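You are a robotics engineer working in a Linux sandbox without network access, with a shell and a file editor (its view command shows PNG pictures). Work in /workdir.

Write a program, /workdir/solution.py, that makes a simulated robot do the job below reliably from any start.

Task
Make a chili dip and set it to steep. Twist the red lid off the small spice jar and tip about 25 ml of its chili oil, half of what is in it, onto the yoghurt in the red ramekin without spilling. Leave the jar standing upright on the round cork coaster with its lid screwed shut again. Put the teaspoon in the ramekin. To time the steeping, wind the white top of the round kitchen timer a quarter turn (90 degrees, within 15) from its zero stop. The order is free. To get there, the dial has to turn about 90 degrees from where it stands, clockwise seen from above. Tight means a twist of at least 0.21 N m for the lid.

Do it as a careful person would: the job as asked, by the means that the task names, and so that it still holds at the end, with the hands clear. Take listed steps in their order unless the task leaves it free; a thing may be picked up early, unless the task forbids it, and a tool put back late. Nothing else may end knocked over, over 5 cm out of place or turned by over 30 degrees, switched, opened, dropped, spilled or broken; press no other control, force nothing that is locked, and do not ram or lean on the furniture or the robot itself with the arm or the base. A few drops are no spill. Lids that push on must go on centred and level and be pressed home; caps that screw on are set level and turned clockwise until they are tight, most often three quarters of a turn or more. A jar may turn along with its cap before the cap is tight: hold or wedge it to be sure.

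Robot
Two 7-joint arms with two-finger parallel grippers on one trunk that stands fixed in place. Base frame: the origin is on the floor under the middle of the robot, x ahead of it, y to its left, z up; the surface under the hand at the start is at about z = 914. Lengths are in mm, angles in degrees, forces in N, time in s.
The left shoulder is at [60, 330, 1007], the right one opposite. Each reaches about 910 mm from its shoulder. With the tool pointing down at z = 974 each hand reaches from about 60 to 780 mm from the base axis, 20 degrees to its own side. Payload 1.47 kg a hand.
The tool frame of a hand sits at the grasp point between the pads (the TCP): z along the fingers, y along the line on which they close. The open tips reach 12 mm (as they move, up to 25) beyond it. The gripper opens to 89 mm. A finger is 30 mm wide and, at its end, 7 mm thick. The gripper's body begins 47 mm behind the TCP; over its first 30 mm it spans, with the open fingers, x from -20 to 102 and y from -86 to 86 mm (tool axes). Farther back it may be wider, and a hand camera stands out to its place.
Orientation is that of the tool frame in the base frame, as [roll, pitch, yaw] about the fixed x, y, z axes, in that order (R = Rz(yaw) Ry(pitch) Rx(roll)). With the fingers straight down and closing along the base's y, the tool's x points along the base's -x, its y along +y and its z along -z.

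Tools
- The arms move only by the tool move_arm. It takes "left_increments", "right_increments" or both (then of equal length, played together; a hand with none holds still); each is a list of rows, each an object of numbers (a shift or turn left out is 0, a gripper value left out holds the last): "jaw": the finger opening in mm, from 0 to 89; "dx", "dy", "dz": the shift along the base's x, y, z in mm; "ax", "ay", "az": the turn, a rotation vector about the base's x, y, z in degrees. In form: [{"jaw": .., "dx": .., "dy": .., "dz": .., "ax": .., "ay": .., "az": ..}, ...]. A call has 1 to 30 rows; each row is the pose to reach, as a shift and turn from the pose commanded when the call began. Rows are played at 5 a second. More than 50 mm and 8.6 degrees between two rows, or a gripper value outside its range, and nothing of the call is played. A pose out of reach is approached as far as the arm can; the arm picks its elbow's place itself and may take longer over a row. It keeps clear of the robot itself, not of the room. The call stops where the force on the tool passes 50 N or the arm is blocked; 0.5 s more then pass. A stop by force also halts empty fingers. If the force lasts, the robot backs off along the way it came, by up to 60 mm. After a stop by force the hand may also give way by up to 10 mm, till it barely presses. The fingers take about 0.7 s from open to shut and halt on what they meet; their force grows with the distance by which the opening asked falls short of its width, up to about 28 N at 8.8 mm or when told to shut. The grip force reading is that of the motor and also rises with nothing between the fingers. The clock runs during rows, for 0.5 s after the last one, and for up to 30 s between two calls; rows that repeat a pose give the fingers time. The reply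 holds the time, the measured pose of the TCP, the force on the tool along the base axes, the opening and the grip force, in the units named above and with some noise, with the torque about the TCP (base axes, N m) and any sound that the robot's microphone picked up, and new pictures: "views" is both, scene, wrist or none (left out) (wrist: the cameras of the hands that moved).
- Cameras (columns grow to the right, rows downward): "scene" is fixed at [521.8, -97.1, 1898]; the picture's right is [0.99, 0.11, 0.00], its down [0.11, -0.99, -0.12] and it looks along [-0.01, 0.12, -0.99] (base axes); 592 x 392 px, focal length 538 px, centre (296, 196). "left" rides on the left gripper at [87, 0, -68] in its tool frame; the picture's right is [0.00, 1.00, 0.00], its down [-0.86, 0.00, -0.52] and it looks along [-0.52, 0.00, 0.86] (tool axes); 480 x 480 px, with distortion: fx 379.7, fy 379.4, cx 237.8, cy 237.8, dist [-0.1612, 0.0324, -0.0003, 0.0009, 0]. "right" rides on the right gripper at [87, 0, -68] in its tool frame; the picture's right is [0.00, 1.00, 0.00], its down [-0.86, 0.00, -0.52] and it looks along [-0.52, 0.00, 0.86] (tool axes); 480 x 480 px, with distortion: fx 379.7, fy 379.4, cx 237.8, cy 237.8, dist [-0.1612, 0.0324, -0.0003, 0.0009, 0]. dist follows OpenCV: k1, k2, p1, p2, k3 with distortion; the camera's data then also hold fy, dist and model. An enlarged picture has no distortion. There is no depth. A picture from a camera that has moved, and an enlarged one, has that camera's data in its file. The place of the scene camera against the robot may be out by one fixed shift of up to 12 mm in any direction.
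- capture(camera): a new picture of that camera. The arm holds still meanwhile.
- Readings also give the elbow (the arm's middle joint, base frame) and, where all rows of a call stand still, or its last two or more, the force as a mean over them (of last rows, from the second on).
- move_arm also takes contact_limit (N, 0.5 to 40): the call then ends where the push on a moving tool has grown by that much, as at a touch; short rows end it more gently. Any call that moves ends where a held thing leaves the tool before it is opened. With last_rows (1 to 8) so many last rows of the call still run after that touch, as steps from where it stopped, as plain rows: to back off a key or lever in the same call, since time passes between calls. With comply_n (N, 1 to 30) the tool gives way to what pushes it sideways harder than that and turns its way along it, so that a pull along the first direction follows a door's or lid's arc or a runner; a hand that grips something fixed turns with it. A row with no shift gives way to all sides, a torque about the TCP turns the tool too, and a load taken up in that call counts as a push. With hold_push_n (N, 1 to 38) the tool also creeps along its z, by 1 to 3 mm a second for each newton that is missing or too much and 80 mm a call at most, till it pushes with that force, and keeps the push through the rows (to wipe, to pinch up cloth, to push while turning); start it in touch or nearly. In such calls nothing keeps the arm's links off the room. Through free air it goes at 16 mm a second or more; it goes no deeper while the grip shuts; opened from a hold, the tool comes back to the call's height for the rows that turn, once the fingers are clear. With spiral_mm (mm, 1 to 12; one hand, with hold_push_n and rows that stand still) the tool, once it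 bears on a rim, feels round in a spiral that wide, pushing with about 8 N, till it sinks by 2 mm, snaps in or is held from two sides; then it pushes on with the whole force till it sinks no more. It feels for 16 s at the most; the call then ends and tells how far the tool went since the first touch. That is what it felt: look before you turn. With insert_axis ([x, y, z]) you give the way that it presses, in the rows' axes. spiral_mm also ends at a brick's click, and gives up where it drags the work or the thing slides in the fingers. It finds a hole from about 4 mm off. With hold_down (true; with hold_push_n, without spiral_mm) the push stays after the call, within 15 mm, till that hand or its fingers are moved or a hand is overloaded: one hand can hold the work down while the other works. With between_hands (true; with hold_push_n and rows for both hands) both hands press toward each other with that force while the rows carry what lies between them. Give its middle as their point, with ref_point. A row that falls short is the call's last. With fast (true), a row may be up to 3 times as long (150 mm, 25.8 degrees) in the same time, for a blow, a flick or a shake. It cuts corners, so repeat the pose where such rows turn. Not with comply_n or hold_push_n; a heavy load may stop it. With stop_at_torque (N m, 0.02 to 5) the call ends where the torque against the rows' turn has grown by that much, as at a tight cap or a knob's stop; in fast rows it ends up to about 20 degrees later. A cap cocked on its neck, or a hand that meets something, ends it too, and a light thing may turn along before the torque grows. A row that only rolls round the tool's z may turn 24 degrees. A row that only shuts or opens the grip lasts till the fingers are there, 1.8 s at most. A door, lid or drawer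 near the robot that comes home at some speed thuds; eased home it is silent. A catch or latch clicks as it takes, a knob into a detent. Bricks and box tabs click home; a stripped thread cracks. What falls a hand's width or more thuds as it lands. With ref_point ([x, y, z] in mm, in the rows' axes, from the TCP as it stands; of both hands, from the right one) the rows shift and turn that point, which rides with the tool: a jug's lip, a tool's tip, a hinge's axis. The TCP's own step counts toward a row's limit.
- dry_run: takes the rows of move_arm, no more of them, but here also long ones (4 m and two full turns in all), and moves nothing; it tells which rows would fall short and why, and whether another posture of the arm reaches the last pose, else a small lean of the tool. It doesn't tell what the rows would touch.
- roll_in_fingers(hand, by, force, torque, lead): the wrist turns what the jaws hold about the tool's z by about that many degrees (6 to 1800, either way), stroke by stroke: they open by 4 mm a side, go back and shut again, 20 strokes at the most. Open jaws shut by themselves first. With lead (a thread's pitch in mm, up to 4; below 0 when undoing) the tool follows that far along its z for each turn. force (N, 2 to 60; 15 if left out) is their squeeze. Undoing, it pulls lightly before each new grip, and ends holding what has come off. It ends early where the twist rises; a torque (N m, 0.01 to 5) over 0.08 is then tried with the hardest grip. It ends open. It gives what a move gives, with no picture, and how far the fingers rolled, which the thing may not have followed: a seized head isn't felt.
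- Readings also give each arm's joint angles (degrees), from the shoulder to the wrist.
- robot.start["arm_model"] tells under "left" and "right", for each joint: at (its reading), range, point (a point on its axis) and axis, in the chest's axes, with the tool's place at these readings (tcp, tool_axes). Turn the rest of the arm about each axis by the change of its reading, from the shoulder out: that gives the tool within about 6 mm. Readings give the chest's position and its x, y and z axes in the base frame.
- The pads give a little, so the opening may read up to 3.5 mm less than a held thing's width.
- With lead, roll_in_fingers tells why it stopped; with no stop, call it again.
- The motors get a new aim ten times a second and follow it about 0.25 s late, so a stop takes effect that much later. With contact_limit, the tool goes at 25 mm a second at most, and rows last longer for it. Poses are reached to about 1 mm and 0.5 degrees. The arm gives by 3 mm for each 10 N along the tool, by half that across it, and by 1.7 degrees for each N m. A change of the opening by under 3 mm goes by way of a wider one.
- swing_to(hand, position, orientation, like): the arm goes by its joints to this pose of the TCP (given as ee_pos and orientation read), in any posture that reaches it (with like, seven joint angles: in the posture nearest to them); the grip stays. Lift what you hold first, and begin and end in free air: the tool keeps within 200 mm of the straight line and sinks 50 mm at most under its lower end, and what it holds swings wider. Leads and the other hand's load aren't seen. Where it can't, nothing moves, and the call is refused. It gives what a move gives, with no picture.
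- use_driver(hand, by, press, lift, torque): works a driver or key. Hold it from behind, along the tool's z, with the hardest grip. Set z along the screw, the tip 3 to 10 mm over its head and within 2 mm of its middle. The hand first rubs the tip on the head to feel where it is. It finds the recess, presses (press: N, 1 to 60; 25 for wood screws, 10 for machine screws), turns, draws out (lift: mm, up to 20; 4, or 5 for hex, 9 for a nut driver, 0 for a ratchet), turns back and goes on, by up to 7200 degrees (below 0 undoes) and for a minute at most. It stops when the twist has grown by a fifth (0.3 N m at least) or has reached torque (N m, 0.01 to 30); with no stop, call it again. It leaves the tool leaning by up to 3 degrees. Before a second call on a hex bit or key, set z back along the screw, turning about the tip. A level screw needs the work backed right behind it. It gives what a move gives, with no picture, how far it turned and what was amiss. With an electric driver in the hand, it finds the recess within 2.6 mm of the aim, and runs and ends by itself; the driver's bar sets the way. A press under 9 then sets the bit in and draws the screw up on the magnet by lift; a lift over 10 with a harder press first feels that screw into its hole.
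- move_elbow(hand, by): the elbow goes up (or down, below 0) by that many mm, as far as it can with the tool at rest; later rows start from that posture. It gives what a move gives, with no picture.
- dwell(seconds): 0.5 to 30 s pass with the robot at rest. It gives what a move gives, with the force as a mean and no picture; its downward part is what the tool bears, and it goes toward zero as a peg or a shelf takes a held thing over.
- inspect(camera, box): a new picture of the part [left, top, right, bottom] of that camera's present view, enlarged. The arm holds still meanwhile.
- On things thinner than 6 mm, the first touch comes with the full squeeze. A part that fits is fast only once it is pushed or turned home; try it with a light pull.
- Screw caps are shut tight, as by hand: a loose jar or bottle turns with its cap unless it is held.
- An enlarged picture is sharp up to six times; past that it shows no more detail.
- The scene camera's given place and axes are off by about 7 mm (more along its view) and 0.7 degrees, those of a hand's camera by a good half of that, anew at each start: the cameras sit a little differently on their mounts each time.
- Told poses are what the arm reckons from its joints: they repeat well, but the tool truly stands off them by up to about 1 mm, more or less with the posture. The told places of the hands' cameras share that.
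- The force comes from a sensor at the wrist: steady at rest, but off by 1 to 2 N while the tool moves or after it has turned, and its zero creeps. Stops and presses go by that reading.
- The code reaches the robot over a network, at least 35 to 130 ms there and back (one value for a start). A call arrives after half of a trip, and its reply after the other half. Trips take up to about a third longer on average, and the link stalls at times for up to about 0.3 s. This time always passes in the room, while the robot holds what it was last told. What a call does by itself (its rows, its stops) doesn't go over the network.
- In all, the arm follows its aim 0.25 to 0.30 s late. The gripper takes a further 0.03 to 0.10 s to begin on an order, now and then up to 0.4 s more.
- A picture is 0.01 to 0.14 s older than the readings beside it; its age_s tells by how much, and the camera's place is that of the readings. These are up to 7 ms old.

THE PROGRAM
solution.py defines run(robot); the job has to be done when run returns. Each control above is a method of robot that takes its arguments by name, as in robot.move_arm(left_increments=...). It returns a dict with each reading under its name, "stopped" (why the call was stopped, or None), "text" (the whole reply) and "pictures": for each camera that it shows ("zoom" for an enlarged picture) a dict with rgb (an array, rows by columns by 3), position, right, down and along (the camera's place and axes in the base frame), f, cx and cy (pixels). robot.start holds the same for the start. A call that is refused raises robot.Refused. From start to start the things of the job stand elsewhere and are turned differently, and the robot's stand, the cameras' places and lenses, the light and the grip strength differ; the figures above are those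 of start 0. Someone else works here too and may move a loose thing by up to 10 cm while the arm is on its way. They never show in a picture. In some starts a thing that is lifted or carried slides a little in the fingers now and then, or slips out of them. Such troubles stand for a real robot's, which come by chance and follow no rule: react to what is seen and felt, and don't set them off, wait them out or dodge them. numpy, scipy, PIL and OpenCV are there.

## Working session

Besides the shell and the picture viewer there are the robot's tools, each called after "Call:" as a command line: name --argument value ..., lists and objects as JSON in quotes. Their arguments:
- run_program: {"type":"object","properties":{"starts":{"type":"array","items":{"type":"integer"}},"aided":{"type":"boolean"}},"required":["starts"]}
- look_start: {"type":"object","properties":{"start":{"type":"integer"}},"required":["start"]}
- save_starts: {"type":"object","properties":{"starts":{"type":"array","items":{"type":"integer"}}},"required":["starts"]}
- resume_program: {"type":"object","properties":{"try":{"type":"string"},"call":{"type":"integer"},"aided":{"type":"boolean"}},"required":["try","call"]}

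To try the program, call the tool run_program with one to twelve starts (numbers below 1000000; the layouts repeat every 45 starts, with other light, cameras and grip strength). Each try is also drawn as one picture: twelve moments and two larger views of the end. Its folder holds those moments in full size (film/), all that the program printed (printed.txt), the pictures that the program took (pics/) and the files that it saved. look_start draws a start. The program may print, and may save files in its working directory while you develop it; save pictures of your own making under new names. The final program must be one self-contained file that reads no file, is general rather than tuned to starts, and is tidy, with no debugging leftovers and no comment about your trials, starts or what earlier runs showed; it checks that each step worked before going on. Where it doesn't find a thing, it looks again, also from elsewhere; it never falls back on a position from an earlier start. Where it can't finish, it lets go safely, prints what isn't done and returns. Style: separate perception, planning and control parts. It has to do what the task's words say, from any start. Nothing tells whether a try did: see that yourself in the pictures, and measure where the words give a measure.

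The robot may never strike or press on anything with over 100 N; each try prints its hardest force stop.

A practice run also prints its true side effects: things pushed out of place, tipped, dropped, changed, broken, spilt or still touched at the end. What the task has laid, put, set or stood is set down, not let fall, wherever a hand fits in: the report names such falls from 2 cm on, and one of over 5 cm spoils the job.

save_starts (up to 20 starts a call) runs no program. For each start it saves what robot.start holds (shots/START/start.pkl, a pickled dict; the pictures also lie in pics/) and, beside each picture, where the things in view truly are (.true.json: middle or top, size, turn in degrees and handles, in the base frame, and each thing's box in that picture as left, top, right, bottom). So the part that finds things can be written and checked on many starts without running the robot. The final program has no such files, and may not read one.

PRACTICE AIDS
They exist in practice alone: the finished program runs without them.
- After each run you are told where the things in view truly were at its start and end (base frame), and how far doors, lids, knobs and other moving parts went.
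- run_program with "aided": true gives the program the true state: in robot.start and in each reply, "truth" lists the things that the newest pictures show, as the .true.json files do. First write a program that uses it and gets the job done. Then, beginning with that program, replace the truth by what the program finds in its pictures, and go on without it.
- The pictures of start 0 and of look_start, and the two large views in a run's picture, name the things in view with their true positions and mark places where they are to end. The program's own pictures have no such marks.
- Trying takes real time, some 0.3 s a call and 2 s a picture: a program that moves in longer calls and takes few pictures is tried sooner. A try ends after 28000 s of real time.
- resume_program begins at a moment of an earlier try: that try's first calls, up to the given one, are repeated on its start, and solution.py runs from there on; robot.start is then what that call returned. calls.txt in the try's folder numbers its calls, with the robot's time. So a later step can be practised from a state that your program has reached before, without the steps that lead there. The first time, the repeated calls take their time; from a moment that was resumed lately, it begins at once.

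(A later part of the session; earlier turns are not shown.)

```bash
cd /workdir && cat src/p2_things.py
```

```text
# ======================================================================================
# Perception: the things of the job
# ======================================================================================

JAR_RADIUS, JAR_LIP, JAR_TOP = 21.5, 100.0, 103.0
LID_RADIUS, LID_FOOT, LID_MIDDLE, NECK_RADIUS = 19.5, 85.0, 94.0, 16.5
RAMEKIN_RADIUS, RAMEKIN_INSIDE, RAMEKIN_TOP = 45.0, 37.5, 46.0
TIMER_RADIUS, DIAL_FOOT, TIMER_TOP = 31.0, 34.0, 62.0
COASTER_RADIUS, COASTER_TOP = 50.0, 6.0
JAR_RINGS = ((3, JAR_RADIUS), (72, JAR_RADIUS), (JAR_TOP - 0.5, LID_RADIUS))
# Along the spoon from its middle toward the bowl: place, half width, height.
SPOON_PROFILE = np.array([(-70, 2, 2), (-66, 5.2, 2), (-45, 5, 3.5), (-20, 3.8, 7.5),
                          (0, 2.7, 11), (18, 2.5, 13), (25, 5, 12), (34, 12, 11),
                          (46, 14.5, 11), (58, 12.5, 11), (66, 8, 11), (70, 2, 11)], float)
NEAR_SIDE, FAR_SIDE = (-45, -15, 15, 45), (100, 140, 180, 220, 260)
FLANKS, ALL_ROUND = (90, 270), (0, 60, 120, 180, 240, 300)


@dataclass(frozen=True, eq=False)
class Patch:
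    """Spots on or beside a thing that show a colour, or that do not."""
    colour: str
    shown: bool
    spots: np.ndarray


@dataclass(frozen=True, eq=False)
class Thing:
    """A thing's looks. Its frame lies on what it rests on; the x of a round thing faces the
    camera. outline(view, pose) gives the line, in that frame, where its colour ends."""
    name: str
    is_round: bool
    patches: tuple
    colour: str
    outline: object
    reaches: tuple = (7.0, 4.0, 2.0)


def around(radii, heights, bearings):
    return np.array([radius * heading(bearing) + height * UP
                     for radius in radii for height in heights for bearing in bearings])


def lattice(*axes):
    return np.array(list(itertools.product(*axes)), float)


def along_spoon(places, widths, beyond=0.0):
    """Spots at these places along the spoon, at shares of its half width and a bit beyond."""
    half, height = (np.interp(places, SPOON_PROFILE[:, 0], SPOON_PROFILE[:, k]) for k in (1, 2))
    return np.concatenate([np.column_stack([places, share * (half + beyond), height])
                           for share in widths])


def resampled(corners, spacing=2.5):
    corners = np.vstack([corners, corners[:1]])
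    travelled = np.r_[0, np.cumsum(np.linalg.norm(np.diff(corners, axis=0), axis=1))]
    stops = np.arange(0, travelled[-1] - spacing / 2, spacing)
    return np.stack([np.interp(stops, travelled, values) for values in corners.T], -1)


def ring_outline(rings, frame=Pose(np.zeros(3), np.eye(3))):
    """The outline of rings (height, radius) round the z of a frame within the thing."""
    points = frame.to_base(np.concatenate(
        [around([radius], [height], range(0, 360, 6)) for height, radius in rings]))

    def outline(view, pose):
        local = (pose.to_base(points) - view.position) @ view.axes
        flat = (1000 * local[:, :2] / np.maximum(local[:, 2:], 1.0)).astype(np.float32)
        return resampled(points[cv2.convexHull(flat, returnPoints=False).ravel()])
    return outline


def spoon_outline(view, pose):
    return resampled(np.vstack([SPOON_PROFILE, SPOON_PROFILE[::-1] * [1, -1, 1]]))


JAR = Thing("jar", True, (
    Patch("red", True, around((5, 14), [JAR_TOP], ALL_ROUND)),
    Patch("red", False, around([26], [JAR_TOP], FAR_SIDE)),
    Patch("jar", True, around([19], (15, 35, 55), (-30, 0, 30))),
    Patch("red", False, around([29], (20, 45, 70, 95), FLANKS))),
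    "jar", ring_outline(JAR_RINGS))
LYING_JAR = Thing("jar", False, (
    Patch("red", True, lattice((89, 94, 99), (-12, 0, 12), [JAR_RADIUS + 8])),
    Patch("jar", True, lattice((8, 18, 24, 30, 45, 62), (-15, 0, 15), [JAR_RADIUS + 5])),
    Patch("red", False, lattice((10, 40, 65, 78, 95), (-31, 31), [JAR_RADIUS])),
    Patch("red", False, lattice((-20, 123), (-10, 10), [JAR_RADIUS])),
    Patch("jar", False, lattice((77, 80), (-19, 0, 19), [JAR_RADIUS + 5]))),
    "jar", ring_outline(JAR_RINGS, Pose(JAR_RADIUS * UP, turn([0, 90, 0]))))
RAMEKIN = Thing("ramekin", True, (
    Patch("white", True, around((36, 39), [RAMEKIN_TOP], FAR_SIDE)),
    Patch("red", False, around((12, 36), [RAMEKIN_TOP], ALL_ROUND)),
    Patch("red", True, around([44], (15, 24, 33), NEAR_SIDE)),
    Patch("white", False, around([50], [RAMEKIN_TOP], ALL_ROUND))),
    "white", ring_outline([(RAMEKIN_TOP, 43.5)]))
TIMER = Thing("timer", True, (
    Patch("white", True, around((8, 22), [TIMER_TOP - 2], ALL_ROUND)),
    Patch("white", False, around([37], [TIMER_TOP - 6], FAR_SIDE)),
    Patch("jar", False, around([37], [DIAL_FOOT - 6], NEAR_SIDE + FLANKS)),
    Patch("white", True, around([27], [TIMER_TOP - 12], NEAR_SIDE + FLANKS))),
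    "white", ring_outline([(DIAL_FOOT, TIMER_RADIUS), (53, TIMER_RADIUS), (TIMER_TOP, 24)]))
COASTER = Thing("coaster", True, (
    Patch("cork", True, around((15, 30), [COASTER_TOP], ALL_ROUND)),
    Patch("cork", True, around([43], [COASTER_TOP], NEAR_SIDE + FAR_SIDE)),
    Patch("cork", False, around([58], [COASTER_TOP], NEAR_SIDE + FAR_SIDE))),
    "cork", ring_outline([(COASTER_TOP - 1, COASTER_RADIUS)]))
SPOON = Thing("teaspoon", False, (
    Patch("steel", True, along_spoon((36, 46, 58), (-0.6, 0, 0.6))),
    Patch("steel", True, along_spoon(np.arange(-62, 20, 9), [0])),
    Patch("steel", False, along_spoon(np.arange(-62, 12, 12), [1], 7)),
    Patch("steel", False, along_spoon(np.arange(-62, 12, 12), [-1], 7)),
    Patch("steel", False, np.vstack([along_spoon((30, 46, 62), (-1, 1), 10),
                                     along_spoon((-78, 79), [0])]))),
    "steel", spoon_outline, (3.5, 2.5, 2.0))
# As the camera of the hand that holds them sees them: the jar from below, the lid from above.
HELD_JAR = Thing("jar", True, (), "oil", ring_outline([(1, 19.5), (4, JAR_RADIUS), (72, JAR_RADIUS)]),
                 (12.0, 6.0, 3.0, 1.5))
HELD_LID = Thing("lid", True, (), "red",
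                 ring_outline([(LID_FOOT, LID_RADIUS), (JAR_TOP - 0.5, LID_RADIUS)]),
                 (9.0, 5.0, 2.5, 1.5))


def likeness(thing, view, feet, ahead=None):
    """How well the view shows the thing at each foot, and how much of it is in view."""
    if thing.is_round:
        ahead = (view.position - feet) * [1, 1, 0]
        ahead /= np.maximum(np.linalg.norm(ahead, axis=1, keepdims=True), 1e-6)
    frames = np.stack([ahead, np.cross(UP, ahead), np.broadcast_to(UP, ahead.shape)], 1)
    fit, share = np.ones(len(feet)), np.ones(len(feet))
    for patch in thing.patches:
        values, seen = view.read(patch.colour, feet[:, None] + patch.spots @ frames)
        agree = values if patch.shown else 1 - values
        fit *= ((agree * seen).sum(1) + 0.1) / (seen.sum(1) + 0.2)
        share = np.minimum(share, seen.mean(1))
    return fit, share


def joint_likeness(thing, views, feet, ahead):
    """The likeness over all views, of which those that show more of the thing count more."""
    total, weights = np.zeros(len(feet)), np.full(len(feet), 0.25)
    for view in views:
        near = view.inside(view.project(feet + thing.patches[0].spots[0, 2] * UP), -60)
        if near.any():
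            fit, share = likeness(thing, view, feet[near], ahead[near])
            weight = share ** 2 * (0.3 + fit)
            total[near] += fit * weight
            weights[near] += weight
    return total / weights


def find_edges(view, colour, points, reach):
    """Where a colour ends near each point of an outline: the pixel, the outward direction,
    whether the colour does end there, and whether that can be seen."""
    pixels = view.project(points)
    tangents = np.roll(pixels, -1, 0) - np.roll(pixels, 1, 0)
    normals = tangents[:, ::-1] * [1, -1] / (np.linalg.norm(tangents, axis=1)[:, None] + 1e-9)
    normals *= np.sign(((pixels - pixels.mean(0)) * normals).sum())
    span = max(2.5, reach / view.mm_per_pixel(points.mean(0)))
    lines = pixels[:, None] + normals[:, None] * np.linspace(-span, span, 16)[:, None]
    values = sample(view.colours[colour], lines)
    inner, outer = values[:, :3].mean(1), values[:, -3:].mean(1)
    seen = view.clear(lines).all(1)
    filled = np.clip((values - outer[:, None]) / np.maximum(inner - outer, 0.1)[:, None], 0, 1)
    edges = pixels + normals * span * (2 * filled.mean(1) - 1)[:, None]
    return edges, normals, seen & (inner - outer > 0.45), seen


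def fit_outline(thing, views, placed, slack):
    """Adjust the values that place a thing until its outline lies on its colour's edges.
    placed(values) gives its pose, and slack tells how far from zero each value may be.
    Returns the pose and the share of the outline in view that agrees with it."""
    values, agreed = np.zeros(len(slack)), 0.0
    for reach in thing.reaches:
        pose, sightings, in_view = placed(values), [], 0
        for view in views:
            points = thing.outline(view, pose)
            edges, normals, found, seen = find_edges(view, thing.colour, pose.to_base(points), reach)
            in_view += seen.sum()
            if found.sum() >= 5:
                scale = view.mm_per_pixel(pose.to_base(points.mean(0)))
                sightings.append((view, points[found], edges[found], normals[found] * scale))
        if not sightings:
            return pose, 0.0

        def gaps(trial):
            moved = placed(trial)
            return np.concatenate([((view.project(moved.to_base(points)) - edges) * normals).sum(1)
                                   for view, points, edges, normals in sightings] + [trial / slack])

        result = least_squares(gaps, values, loss="cauchy", f_scale=reach / 3, x_scale=slack,
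                               max_nfev=12)
        values = result.x
        agreed = (np.abs(result.fun[:-len(slack)]) < 1.5).sum() / max(in_view, 30)
    return placed(values), agreed


def guesses_for(thing, views, area, floor):
    """Feet and headings at which the thing's first patch would fall on its colour."""
    first, cell = thing.patches[0], 4.0
    middle = first.spots.mean(0) * ([0, 0, 1] if thing.is_round else 1)
    size = 2 * round(np.linalg.norm(first.spots - middle, axis=1).max() / cell) + 1
    grid = level_grid(area, floor, cell)
    filled, counted = np.zeros(grid.shape[:2]), np.full(grid.shape[:2], 0.2)
    for view in views:
        values, seen = view.read(first.colour, grid + middle[2] * UP)
        filled += cv2.blur((values * seen).astype(np.float32), (size, size))
        counted += seen
    filled /= counted
    if thing.is_round:
        feet = grid[filled > 0.15][:30000]
        return feet, np.tile(heading(0), (len(feet), 1))
    apart = filled - cv2.blur(filled, (3 * size,) * 2)
    peaks = (apart >= ndimage.maximum_filter(apart, 5) - 0.06) & (apart > 0.12)
    places = grid[peaks][np.argsort(-apart[peaks])[:400]]
    ahead = np.tile([heading(yaw) for yaw in range(0, 360, 5)], (len(places), 1))
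    return np.repeat(places, 72, 0) - middle[0] * ahead, ahead


def refit(thing, views, place):
    """The thing's pose fitted near a place, and the share of its outline that agrees."""
    def placed(values):
        return Pose(place.p + at_height(values, 0), turn([0, 0, values[2:].sum()]) @ place.R)
    return fit_outline(thing, views, placed, np.full(2 if thing.is_round else 3, 5.0))


def refit_held(thing, view, tool, held):
    """The pose in the tool frame of a thing that may have slid along the pads, or None."""
    pose, agreed = fit_outline(thing, [view], lambda values: tool.carrying(held.shifted(values)),
                               np.array([8.0, 1.0, 8.0]))
    return Pose(tool.to_local(pose.p) * [1, 0, 1], held.R) if agreed > 0.4 else None


def find(thing, views, area=THING_AREA, floor=COUNTER_Z):
    """The pose of the thing where the views show it, or None."""
    feet, ahead = guesses_for(thing, views, area, floor)
    scores = joint_likeness(thing, views, feet, ahead)
    best, best_score = None, 0.13
    for _ in range(3):
        if len(scores) == 0 or scores.max() < 0.15:
            break
        foot, direction = feet[scores.argmax()], ahead[scores.argmax()]
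        scores[np.linalg.norm(feet - foot, axis=1) < 25] = 0
        useful = [view for view in views
                  if np.prod(likeness(thing, view, foot[None], direction[None])) > 0.1]
        pose, agreed = refit(thing, useful, Pose(foot, turn([0, 0, yaw_of(direction)])))
        score = agreed * joint_likeness(thing, views, pose.p[None], pose.R.T[:1])[0]
        if score > best_score:
            best, best_score = pose, score
    return best
```

```bash
cd /workdir && cat src/p3_measure.py src/p4_plan.py
```

```text
# ======================================================================================
# Perception: clutter, oil level and timer scale
# ======================================================================================

CLUTTER_AREA = ((330.0, 940.0), (-560.0, 560.0))
OIL_PER_MM = math.pi * RAMEKIN_INSIDE ** 2 / 1000


def clutter_columns(views, cell=10.0):
    """What stands on the counter, as columns (x, y, radius, top): all that is left when the
    space through which the views see the bare counter is carved away."""
    grid = level_grid(CLUTTER_AREA, COUNTER_Z, cell)
    tops, filled = np.zeros(grid.shape[:2]), np.zeros(grid.shape[:2])
    for count, height in enumerate(np.arange(12.0, 170.0, 12.0), 1):
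        readings = [view.read("counter", grid + height * UP) for view in views]
        bare = sum((values > 0.9) & seen for values, seen in readings)
        witnesses = sum(seen for _, seen in readings)
        solid = (bare <= 0.2 * witnesses) & (witnesses >= 2)
        filled += solid
        tops[solid & (filled >= 0.6 * count)] = height + 6
    tops = ndimage.grey_opening(tops, 2)
    solid = tops > 20
    return np.column_stack([grid[solid][:, :2], np.full(solid.sum(), 1.2 * cell),
                            COUNTER_Z + tops[solid]])


def wall_strip(view, foot, radius, bearings, heights):
    """The picture unrolled from an upright cylinder: one row a height, one column a bearing."""
    rim = radius * np.array([heading(bearing) for bearing in bearings])
    pixels = view.project(foot + rim + np.asarray(heights)[:, None, None] * UP)
    return sample(view.rgb.astype(np.float32), pixels)


def fill_height(view, ramekin):
    """How high the contents stand on the ramekin's far wall: below that they are paler and
    more yellow than the shaded wall."""
    heights = np.arange(33.0, 11.0, -0.1)
    bearings = yaw_of(ramekin.p - view.position) + np.arange(-50, 50, 0.5)
    strip = wall_strip(view, ramekin.p, RAMEKIN_INSIDE, bearings, heights)
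    paleness = np.log(np.maximum(strip @ np.float32([1, 1, -1]), 0) + 10)
    steps = ndimage.gaussian_filter(paleness, (3, 2), order=(1, 0))
    first = np.argmax(steps > 0.7 * steps.max(0), axis=0)
    return float(np.median(heights[first]))


def handle_over_rim(view, ramekin):
    """Whether the spoon's handle stands out over the ramekin's rim."""
    radii = np.arange(56.0, 84.0, 3.0)
    lines = np.array([[[radius, aside, RAMEKIN_TOP + 0.5 * (radius - 40)] for radius in radii]
                      for aside in (0.0, -11.0, 11.0)])
    spots = np.array([lines @ turn([0, 0, bearing]).T for bearing in range(0, 360, 2)])
    values, seen = view.read("steel", ramekin.p + spots)
    middle, left, right = values.mean(2).T
    return bool(((middle - np.maximum(left, right)) * seen.all((1, 2))).max() > 0.35)


def index_mark(view, timer):
    """The bearing of the red mark on the timer's base, or None if this view doesn't show it."""
    bearings = yaw_of(view.position - timer.p) + np.arange(-55, 55, 0.5)
    strip = wall_strip(view, timer.p, TIMER_RADIUS, bearings, np.arange(24.0, 32.0, 0.5))
    tones = np.log((strip.mean(0) + 8) / (view.tint + 8))
    redness = ndimage.gaussian_filter1d(tones[:, 0] - tones[:, 1], 1.5)
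    redness -= ndimage.median_filter(redness, 41, mode="nearest")
    return float(bearings[redness.argmax()]) if redness.max() > 0.3 else None


def dial_reading(view, timer, mark, expected):
    """How far the dial stands from its zero. Its numerals lie every 60 degrees, so this is
    the reading nearest to the expected one."""
    bearings = yaw_of(view.position - timer.p) + np.arange(-50, 50, 0.5)
    strip = wall_strip(view, timer.p, TIMER_RADIUS, bearings, np.arange(41.5, 52.0, 0.25))
    light = np.log(strip.mean(2) + 8)
    ink = np.maximum(ndimage.grey_closing(light, (1, 21)) - light - 0.1, 0).mean(0)
    phase = np.angle(ink @ np.exp(6j * np.radians(bearings - mark)), deg=True) / 6
    return expected + (-phase - expected + 30) % 60 - 30


# ======================================================================================
# Planning: reach, clearance and routes
# ======================================================================================

SHOULDERS = {name: np.array([60.0, 330.0 * side, 1007.0]) for name, side in SIDES.items()}
CAMERA_ON_TOOL = np.array([87.0, 0.0, -68.0])
CAMERA_PITCH = 31.0
SAFE_LEVEL = COUNTER_Z + 130.0
WINDINGS = range(35, 330, 15)


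def fingertip(opening):
    """How far the fingertips reach beyond the TCP."""
    return math.sqrt(55.0 ** 2 - (opening / 2 - 9.0) ** 2) - 30.0


def finger_points(opening, side):
    """The corners of one finger, in the tool frame."""
    corners = np.vstack([lattice((-15, 15), (0, 8), [fingertip(opening)]),
                         lattice((-15, 15), (0, 28), [fingertip(opening) - 40]),
                         lattice((-15, 15), (0, 42), [-47])])
    return (corners + [0, opening / 2, 0]) * [1, side, 1]


def hand_points(opening):
    """Points on the outside of the hand and its camera, in the tool frame."""
    return np.vstack([finger_points(opening, -1), finger_points(opening, 1),
                      lattice((60, 102), (-40, 0, 40), [-47]),
                      lattice([120], (-40, 0, 40), (-57, -99)),
                      lattice((-60, 40), (-45, 45), [-110])])


def reach_margin(hand, pose):
    """By how much the arm could stretch farther toward this pose."""
    wrist = pose.to_base([0, 0, -247.0]) - SHOULDERS[hand]
    along = wrist @ pose.R[:, 2]
    return 637.0 - math.hypot(along, np.linalg.norm(wrist - along * pose.R[:, 2]) - 76.0)


def outward_yaw(hand, point):
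    return yaw_of(point - SHOULDERS[hand])


def within_reach(hand, pose, margin=8.0):
    """The pose with the fingers swung away from the shoulder as far as the reach needs."""
    axis = np.cross(-UP, heading(outward_yaw(hand, pose.p)))
    for angle in np.arange(0.0, 50.0, 0.5):
        if reach_margin(hand, pose.swung(axis * angle)) >= margin:
            return pose.swung(axis * angle)
    return pose


def winding_of(hand, pose):
    """How far the wrist is wound for this pose; it cannot pass through 0 or 360."""
    return SIDES[hand] * (pose.yaw_and_swing()[0] - outward_yaw(hand, pose.p)) % 360.0


def yaw_for(hand, point, winding):
    return outward_yaw(hand, point) + SIDES[hand] * winding


def clearance(points, columns):
    """The least distance from the points to the columns; below zero inside them."""
    if len(columns) == 0:
        return math.inf
    beside = np.linalg.norm(points[:, None, :2] - columns[:, :2], axis=-1) - columns[:, 2]
    above = points[:, 2:] - columns[:, 3]
    outside = np.hypot(np.maximum(beside, 0), np.maximum(above, 0))
    return float(np.where(outside > 0, outside, np.maximum(beside, above)).min())


def pose_cost(hand, pose, opening, columns):
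    """How awkward a pose is: short of reach, near the wrist's stop or close to other things."""
    winding = winding_of(hand, pose)
    room = clearance(pose.to_base(hand_points(opening)), columns)
    return (10.0 * max(0.0, 5.0 - reach_margin(hand, pose))
            + 5.0 * max(0.0, 28.0 - min(winding, 360.0 - winding))
            + 0.3 * max(0.0, 45.0 - room) + 3.0 * max(0.0, 12.0 - room))


def eased(count):
    """Shares of a way, for a move that starts and ends slowly."""
    steps = np.minimum(np.arange(1, count + 1), np.arange(count, 0, -1)).clip(max=3)
    return np.cumsum(steps) / steps.sum()


def sweep(hand, start, goal, start_winding, step):
    """Poses from start to goal that turn the wrist the way that avoids its stop."""
    (yaw, swing), (_, last_swing) = start.yaw_and_swing(), goal.yaw_and_swing()
    yaw_change = (SIDES[hand] * (winding_of(hand, goal) - start_winding)
                  + wrap(outward_yaw(hand, goal.p) - outward_yaw(hand, start.p)))
    length = max(np.linalg.norm(goal.p - start.p) / step,
                 (np.linalg.norm(last_swing - swing) + abs(yaw_change)) / min(7.0, step / 4))
    return [Pose(start.p + (goal.p - start.p) * share,
                 turn([0, 0, yaw + yaw_change * share])
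                 @ turn(swing + (last_swing - swing) * share) @ FINGERS_DOWN)
            for share in eased(math.ceil(length) + min(2, math.ceil(length)))]


def route(hand, start, goal, start_winding, points, step):
    """Up, across and down, so that these points of the tool pass over everything."""
    level = SAFE_LEVEL - min((points @ pose.R[2]).min() for pose in (start, goal))
    top = Pose(at_height(start.p, max(start.p[2], level)), start.R)
    over = Pose(at_height(goal.p, max(goal.p[2], level)), goal.R)
    corners = (blend(start, top, step / 2, 6.0) + sweep(hand, top, over, start_winding, step)
               + blend(over, goal, step / 2, 6.0))
    poses = [start]
    for corner in corners:
        poses += blend(poses[-1], within_reach(hand, corner), 48.0, 8.0)
    return poses[1:]


def looking_at(target, distance, axes, above_axis):
    """The pose from which the camera sees the target that many degrees above its axis."""
    angle = math.radians(CAMERA_PITCH - above_axis)
    sight = distance * np.array([-math.sin(angle), 0.0, math.cos(angle)])
    return Pose.placing(CAMERA_ON_TOOL + sight, target, axes)


def above(*heights):
    """Looks at a thing from these heights over the pose that the hand is to take at it."""
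    return [lambda place, pose, height=height: pose.shifted(height * UP) for height in heights]


def overlooking(place, pose, aside=65.0):
    """A look down on a thing with the wrist wound as in the pose, past what the hand holds."""
    axes = tool_axes(pose.yaw_and_swing()[0], -10.0)
    return looking_at(place.p + 40 * UP + aside * axes[:, 1], 270.0, axes, 8.0)


# ======================================================================================
# Planning: grips and poses of the job
# ======================================================================================

LID_HAND, JAR_HAND = "left", "right"
LID_IN_FINGERS = np.array([0.0, 0.0, 15.0])
JAR_IN_FINGERS = Pose(np.array([45.0, 0.0, 3.0]), turn([0, -90, 0]))
STATION = Pose(np.array([500.0, 40.0, 1105.0]), tool_axes(-8.0, 90.0))
HANDOVER_YAW = 82.0
LOOKING_TILT = 55.0
SPOON_GRIP, SPOON_TIP, SPOON_SLOPE = -36.0, np.array([69.0, 0.0, 10.0]), 35.0
DIAL_GRIP_HEIGHT = 61.0


@dataclass
class Option:
    """One way to do something: its cost, the hand, its pose, and the opening on the way in."""
    cost: float
    hand: str
    pose: Pose
    opening: float = 89.0


def lid_grip(foot, yaw, lean=0.0):
    return Pose.placing(LID_IN_FINGERS, foot + LID_MIDDLE * UP, tool_axes(yaw, lean))


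def lid_options(foot, columns, leans=(0, -8, -16, -24, -32, -40)):
    """Ways to hold a standing jar by its lid; leaning between the pads adds reach."""
    options = []
    for winding, lean in itertools.product(WINDINGS, leans):
        pose = lid_grip(foot, yaw_for(LID_HAND, foot, winding), lean)
        lifted = reach_margin(LID_HAND, pose.shifted(25 * UP))
        cost = (pose_cost(LID_HAND, pose, 75.0, columns) + 0.5 * abs(lean)
                + 0.02 * abs(winding - 100) + 5.0 * max(0.0, 10.0 - lifted))
        options.append(Option(cost, LID_HAND, pose, 75.0))
    return options


def lying_jar_options(jar, columns):
    """The grip round a lying jar's body that serves for opening and pouring too."""
    point = jar.to_base([JAR_IN_FINGERS.p[0] + 3, 0.0, fingertip(2 * JAR_RADIUS) + 3])
    pose = Pose(point, tool_axes(yaw_of(jar.R[:, 0])))
    return [Option(pose_cost(JAR_HAND, pose, 70.0, columns), JAR_HAND, pose, 70.0)]


def pour_axes(yaw, tilt, jar):
    """The tool's axes that tip the jar toward yaw; jar is its pose in the fingers."""
    return tool_axes(yaw, 90.0 - tilt + math.degrees(math.asin(jar.R[2, 2])))


def pour_pose(ramekin, yaw, tilt, jar):
    """The jar's lip just over the ramekin's middle, and its body clear of the rim."""
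    lip = jar.to_base([NECK_RADIUS, 0.0, JAR_LIP])
    height = RAMEKIN_TOP + 15.0 + 35.0 / math.tan(math.radians(tilt))
    return Pose.placing(lip, ramekin.p + height * UP - 7.0 * heading(yaw), pour_axes(yaw, tilt, jar))


def level_watch_pose(ramekin, yaw):
    """From here the jar hand's camera sees past the jar onto the ramekin's far wall."""
    return looking_at(ramekin.p + 30 * UP, 170.0, tool_axes(yaw, 90.0 - LOOKING_TILT), 22.0)


def pour_options(ramekin, jar, columns):
    options = []
    for winding in range(30, 200, 10):
        yaw = yaw_for(JAR_HAND, ramekin.p, winding)
        poses = [level_watch_pose(ramekin, yaw)]
        poses += [pour_pose(ramekin, yaw, tilt, jar) for tilt in (68.0, 86.0)]
        cost = max(pose_cost(JAR_HAND, pose, 2 * JAR_RADIUS, columns) for pose in poses)
        options.append(Option(cost + 0.1 * abs(winding - 45), JAR_HAND, poses[0]))
    return options


def spoon_options(spoon, columns):
    """Grips across the handle, by either hand, with the camera toward either end."""
    options = []
    for hand, flip, shift in itertools.product(SIDES, (0.0, 180.0), (0.0, 8.0)):
        tips = spoon.to_base([SPOON_GRIP + shift, 0.0, 0.0])
        upright = Pose(tips + fingertip(30.0) * UP, tool_axes(yaw_of(spoon.R[:, 0]) + flip))
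        axes = within_reach(hand, upright.shifted(10 * UP)).R
        pose = Pose.placing([0.0, 0.0, fingertip(30.0)], tips, axes)
        cost = (pose_cost(hand, pose, 30.0, columns) + 4.0 * angle_between(axes[:, 2], -UP)
                + 0.05 * flip + shift)
        options.append(Option(cost, hand, pose, 30.0))
    return options


def spoon_rest_options(hand, ramekin, spoon, columns):
    """Poses that slope the held spoon into the ramekin, its tip near the far wall."""
    options = []
    for yaw in range(0, 360, 15):
        axes = turn([0, 0, yaw]) @ turn([0, SPOON_SLOPE, 0]) @ spoon.R.T
        tip = ramekin.p + (RAMEKIN_INSIDE - 10.0) * heading(yaw) + 7.0 * UP
        pose = Pose.placing(spoon.to_base(SPOON_TIP), tip, axes)
        lifted = reach_margin(hand, pose.shifted(70 * UP))
        cost = (pose_cost(hand, pose, 30.0, columns) + 5.0 * max(0.0, 10.0 - lifted)
                + 0.03 * abs(winding_of(hand, pose) - 180) + 0.05 * max(0.0, 120.0 - lifted))
        options.append(Option(cost, hand, pose))
    return options


def dial_options(timer, columns, angle):
    """Grips on the dial from which the wrist can turn it clockwise by that angle."""
    options = []
    for hand, winding in itertools.product(SIDES, WINDINGS):
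        if not 25 <= winding - SIDES[hand] * angle <= 335:
            continue
        pose = Pose(timer.p + DIAL_GRIP_HEIGHT * UP, tool_axes(yaw_for(hand, timer.p, winding)))
        cost = max(pose_cost(hand, pose.rolled(angle * share), 89.0, columns)
                   for share in (0.0, 0.25, 0.5, 0.75, 1.0))
        cost += 0.02 * abs(winding - SIDES[hand] * angle / 2 - 80)
        options.append(Option(cost + 0.02 * level_distance(timer.p, SHOULDERS[hand]), hand, pose))
    return options
```

```bash
cd /workdir && cat src/p5_control.py
```

```text
# ======================================================================================
# Control
# ======================================================================================

class Trouble(Exception):
    """A step did not go as planned."""


class Slipped(Trouble):
    """What a hand held is no longer in it."""


@dataclass
class Load:
    """Something in a hand, and its pose in the tool frame."""
    name: str
    pose: Pose

    @property
    def least_opening(self):
        return 1.2 if self.name == "teaspoon" else 30.0

    @property
    def points(self):
        if self.name == "teaspoon":
            return self.pose.to_base(along_spoon(SPOON_PROFILE[:, 0], (-1, 1)))
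        radius, foot = (LID_RADIUS, LID_FOOT) if self.name == "lid" else (JAR_RADIUS, 0.0)
        return self.pose.to_base(around([radius], (foot, JAR_TOP), range(0, 360, 20)))

    @property
    def step(self):
        """The way it is carried in one row."""
        return 18.0 if self.name == "open jar" else 30.0


class Arm:
    """One arm with its hand and camera. The aim is the pose last commanded."""

    def __init__(self, rig, name):
        self.rig, self.robot, self.name = rig, rig.robot, name
        self.aim = self.pose
        self.mount, self.tint = None, None
        self.load = None

    def reading(self, name):
        return self.rig.reply[f"{self.name}_{name}"]

    @property
    def pose(self):
        axes = Rotation.from_euler("xyz", self.reading("orientation"), degrees=True).as_matrix()
        return Pose(np.array(self.reading("ee_pos"), float), axes)

    @property
    def opening(self):
        return self.reading("gripper_width")

    @property
    def winding(self):
        """The wrist's winding, counted on past 0 or 360 where the last joint says so."""
        winding = winding_of(self.name, self.aim)
        return winding + 360.0 * round((self.reading("joint angles")[6] + 180.0 - winding) / 360.0)

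    def rows(self, poses, opening=None):
        """The poses as rows for the robot; their turns count on past half a circle."""
        rows, last = [], np.zeros(3)
        for pose in poses:
            rotation = turn_of(pose.R @ self.aim.R.T)
            if rotation @ last < -90.0 ** 2:
                rotation = rotation - 360.0 * unit(rotation)
            step, last = np.r_[pose.p - self.aim.p, rotation], rotation
            rows.append(dict(zip(("dx", "dy", "dz", "ax", "ay", "az"), map(float, step))))
            if opening is not None:
                rows[-1]["jaw"] = float(opening)
        return {f"{self.name}_increments": rows}

    def play(self, poses, opening=None, **options):
        """Go through the poses; returns whether the robot stopped at something on the way."""
        for first in range(0, len(poses), 30):
            part = poses[first:first + 30]
            reply = self.rig.reply = self.robot.move_arm(**self.rows(part, opening), **options)
            short = "out of reach" in reply["text"]
            exact = not (reply["stopped"] or short or "hold_push_n" in options)
            self.aim = part[-1] if exact else self.pose
            if self.load and opening is None and self.opening < self.load.least_opening:
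                lost, self.load = self.load, None
                raise Slipped(f"the {lost.name} slipped out of the {self.name} hand")
            if reply["stopped"]:
                return True
            if short:
                raise Trouble(f"the {self.name} hand could not reach its pose")
        return False

    def follow(self, poses, opening=None, **options):
        if self.play(poses, opening, **options):
            raise Trouble(f"the {self.name} hand was stopped: {self.rig.reply['stopped']}")

    def move(self, goal, step=15.0, opening=None):
        self.follow(blend(self.aim, goal, step, min(6.0, step / 2)), opening)

    def feel(self, goal, limit, step=5.0):
        """Move slowly toward the goal; returns whether the hand touched something first."""
        return self.play(blend(self.aim, goal, step, 3.0), contact_limit=limit)

    def route_to(self, goal):
        points, step = hand_points(self.opening), 45.0
        if self.load:
            points, step = np.vstack([points, self.load.points]), self.load.step
        return route(self.name, self.aim, goal, self.winding, points, step)

    def travel(self, goal, opening=None):
        self.follow(self.route_to(goal), opening)

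    def can_follow(self, poses):
        picked = poses[::-math.ceil(len(poses) / 30)][::-1]
        return "fall short" not in self.robot.dry_run(**self.rows(picked))["text"]

    def settle(self):
        """Come to rest in free air, and take up any gap between the aim and the true pose."""
        goal = self.aim
        self.rig.wait(0.5)
        if (np.linalg.norm(self.pose.p - goal.p) > 1.5
                or np.linalg.norm(turn_of(self.pose.R @ goal.R.T)) > 1.0):
            self.aim = self.pose
            self.move(goal)
            self.rig.wait(0.5)

    def close(self):
        """Shut the fingers with all their force; returns the opening that is left."""
        self.follow([self.aim] * 3, 0.0)
        return self.opening

    def open(self, opening):
        self.load = None
        self.follow([self.aim] * 2, opening)

    def hold(self, name, pose):
        """Take note that the fingers hold that thing, which has this pose in the tool frame."""
        self.load = Load(name, pose)

    def steady_force(self):
        self.rig.wait(0.7)
        return np.array(self.reading("ft_force"), float)

    def view_of(self, picture):
        parts = [finger_points(self.opening, side) for side in (-1, 1)]
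        parts += [self.load.points] if self.load else []
        return View(picture, self.name, self.mount, self.tint,
                    [self.pose.to_base(points) for points in parts])

    def look(self):
        self.settle()
        return self.view_of(self.robot.capture(camera=self.name)["pictures"][self.name])

    def zoom(self, view, point, radius):
        """An enlarged picture of what the view shows within that radius of a point."""
        half = radius / view.mm_per_pixel(point)
        middle = np.clip(view.project(point), half, view.size - half)
        box = [int(value) for value in np.r_[middle - half, middle + half].clip(0, view.size[0])]
        return self.view_of(self.robot.inspect(camera=self.name, box=box)["pictures"]["zoom"])


class Rig:
    """The robot, its newest readings and its two arms."""

    def __init__(self, robot):
        self.robot, self.reply = robot, robot.start
        self.arms = {name: Arm(self, name) for name in SIDES}

    def wait(self, seconds):
        self.reply = self.robot.dwell(seconds=seconds)
```

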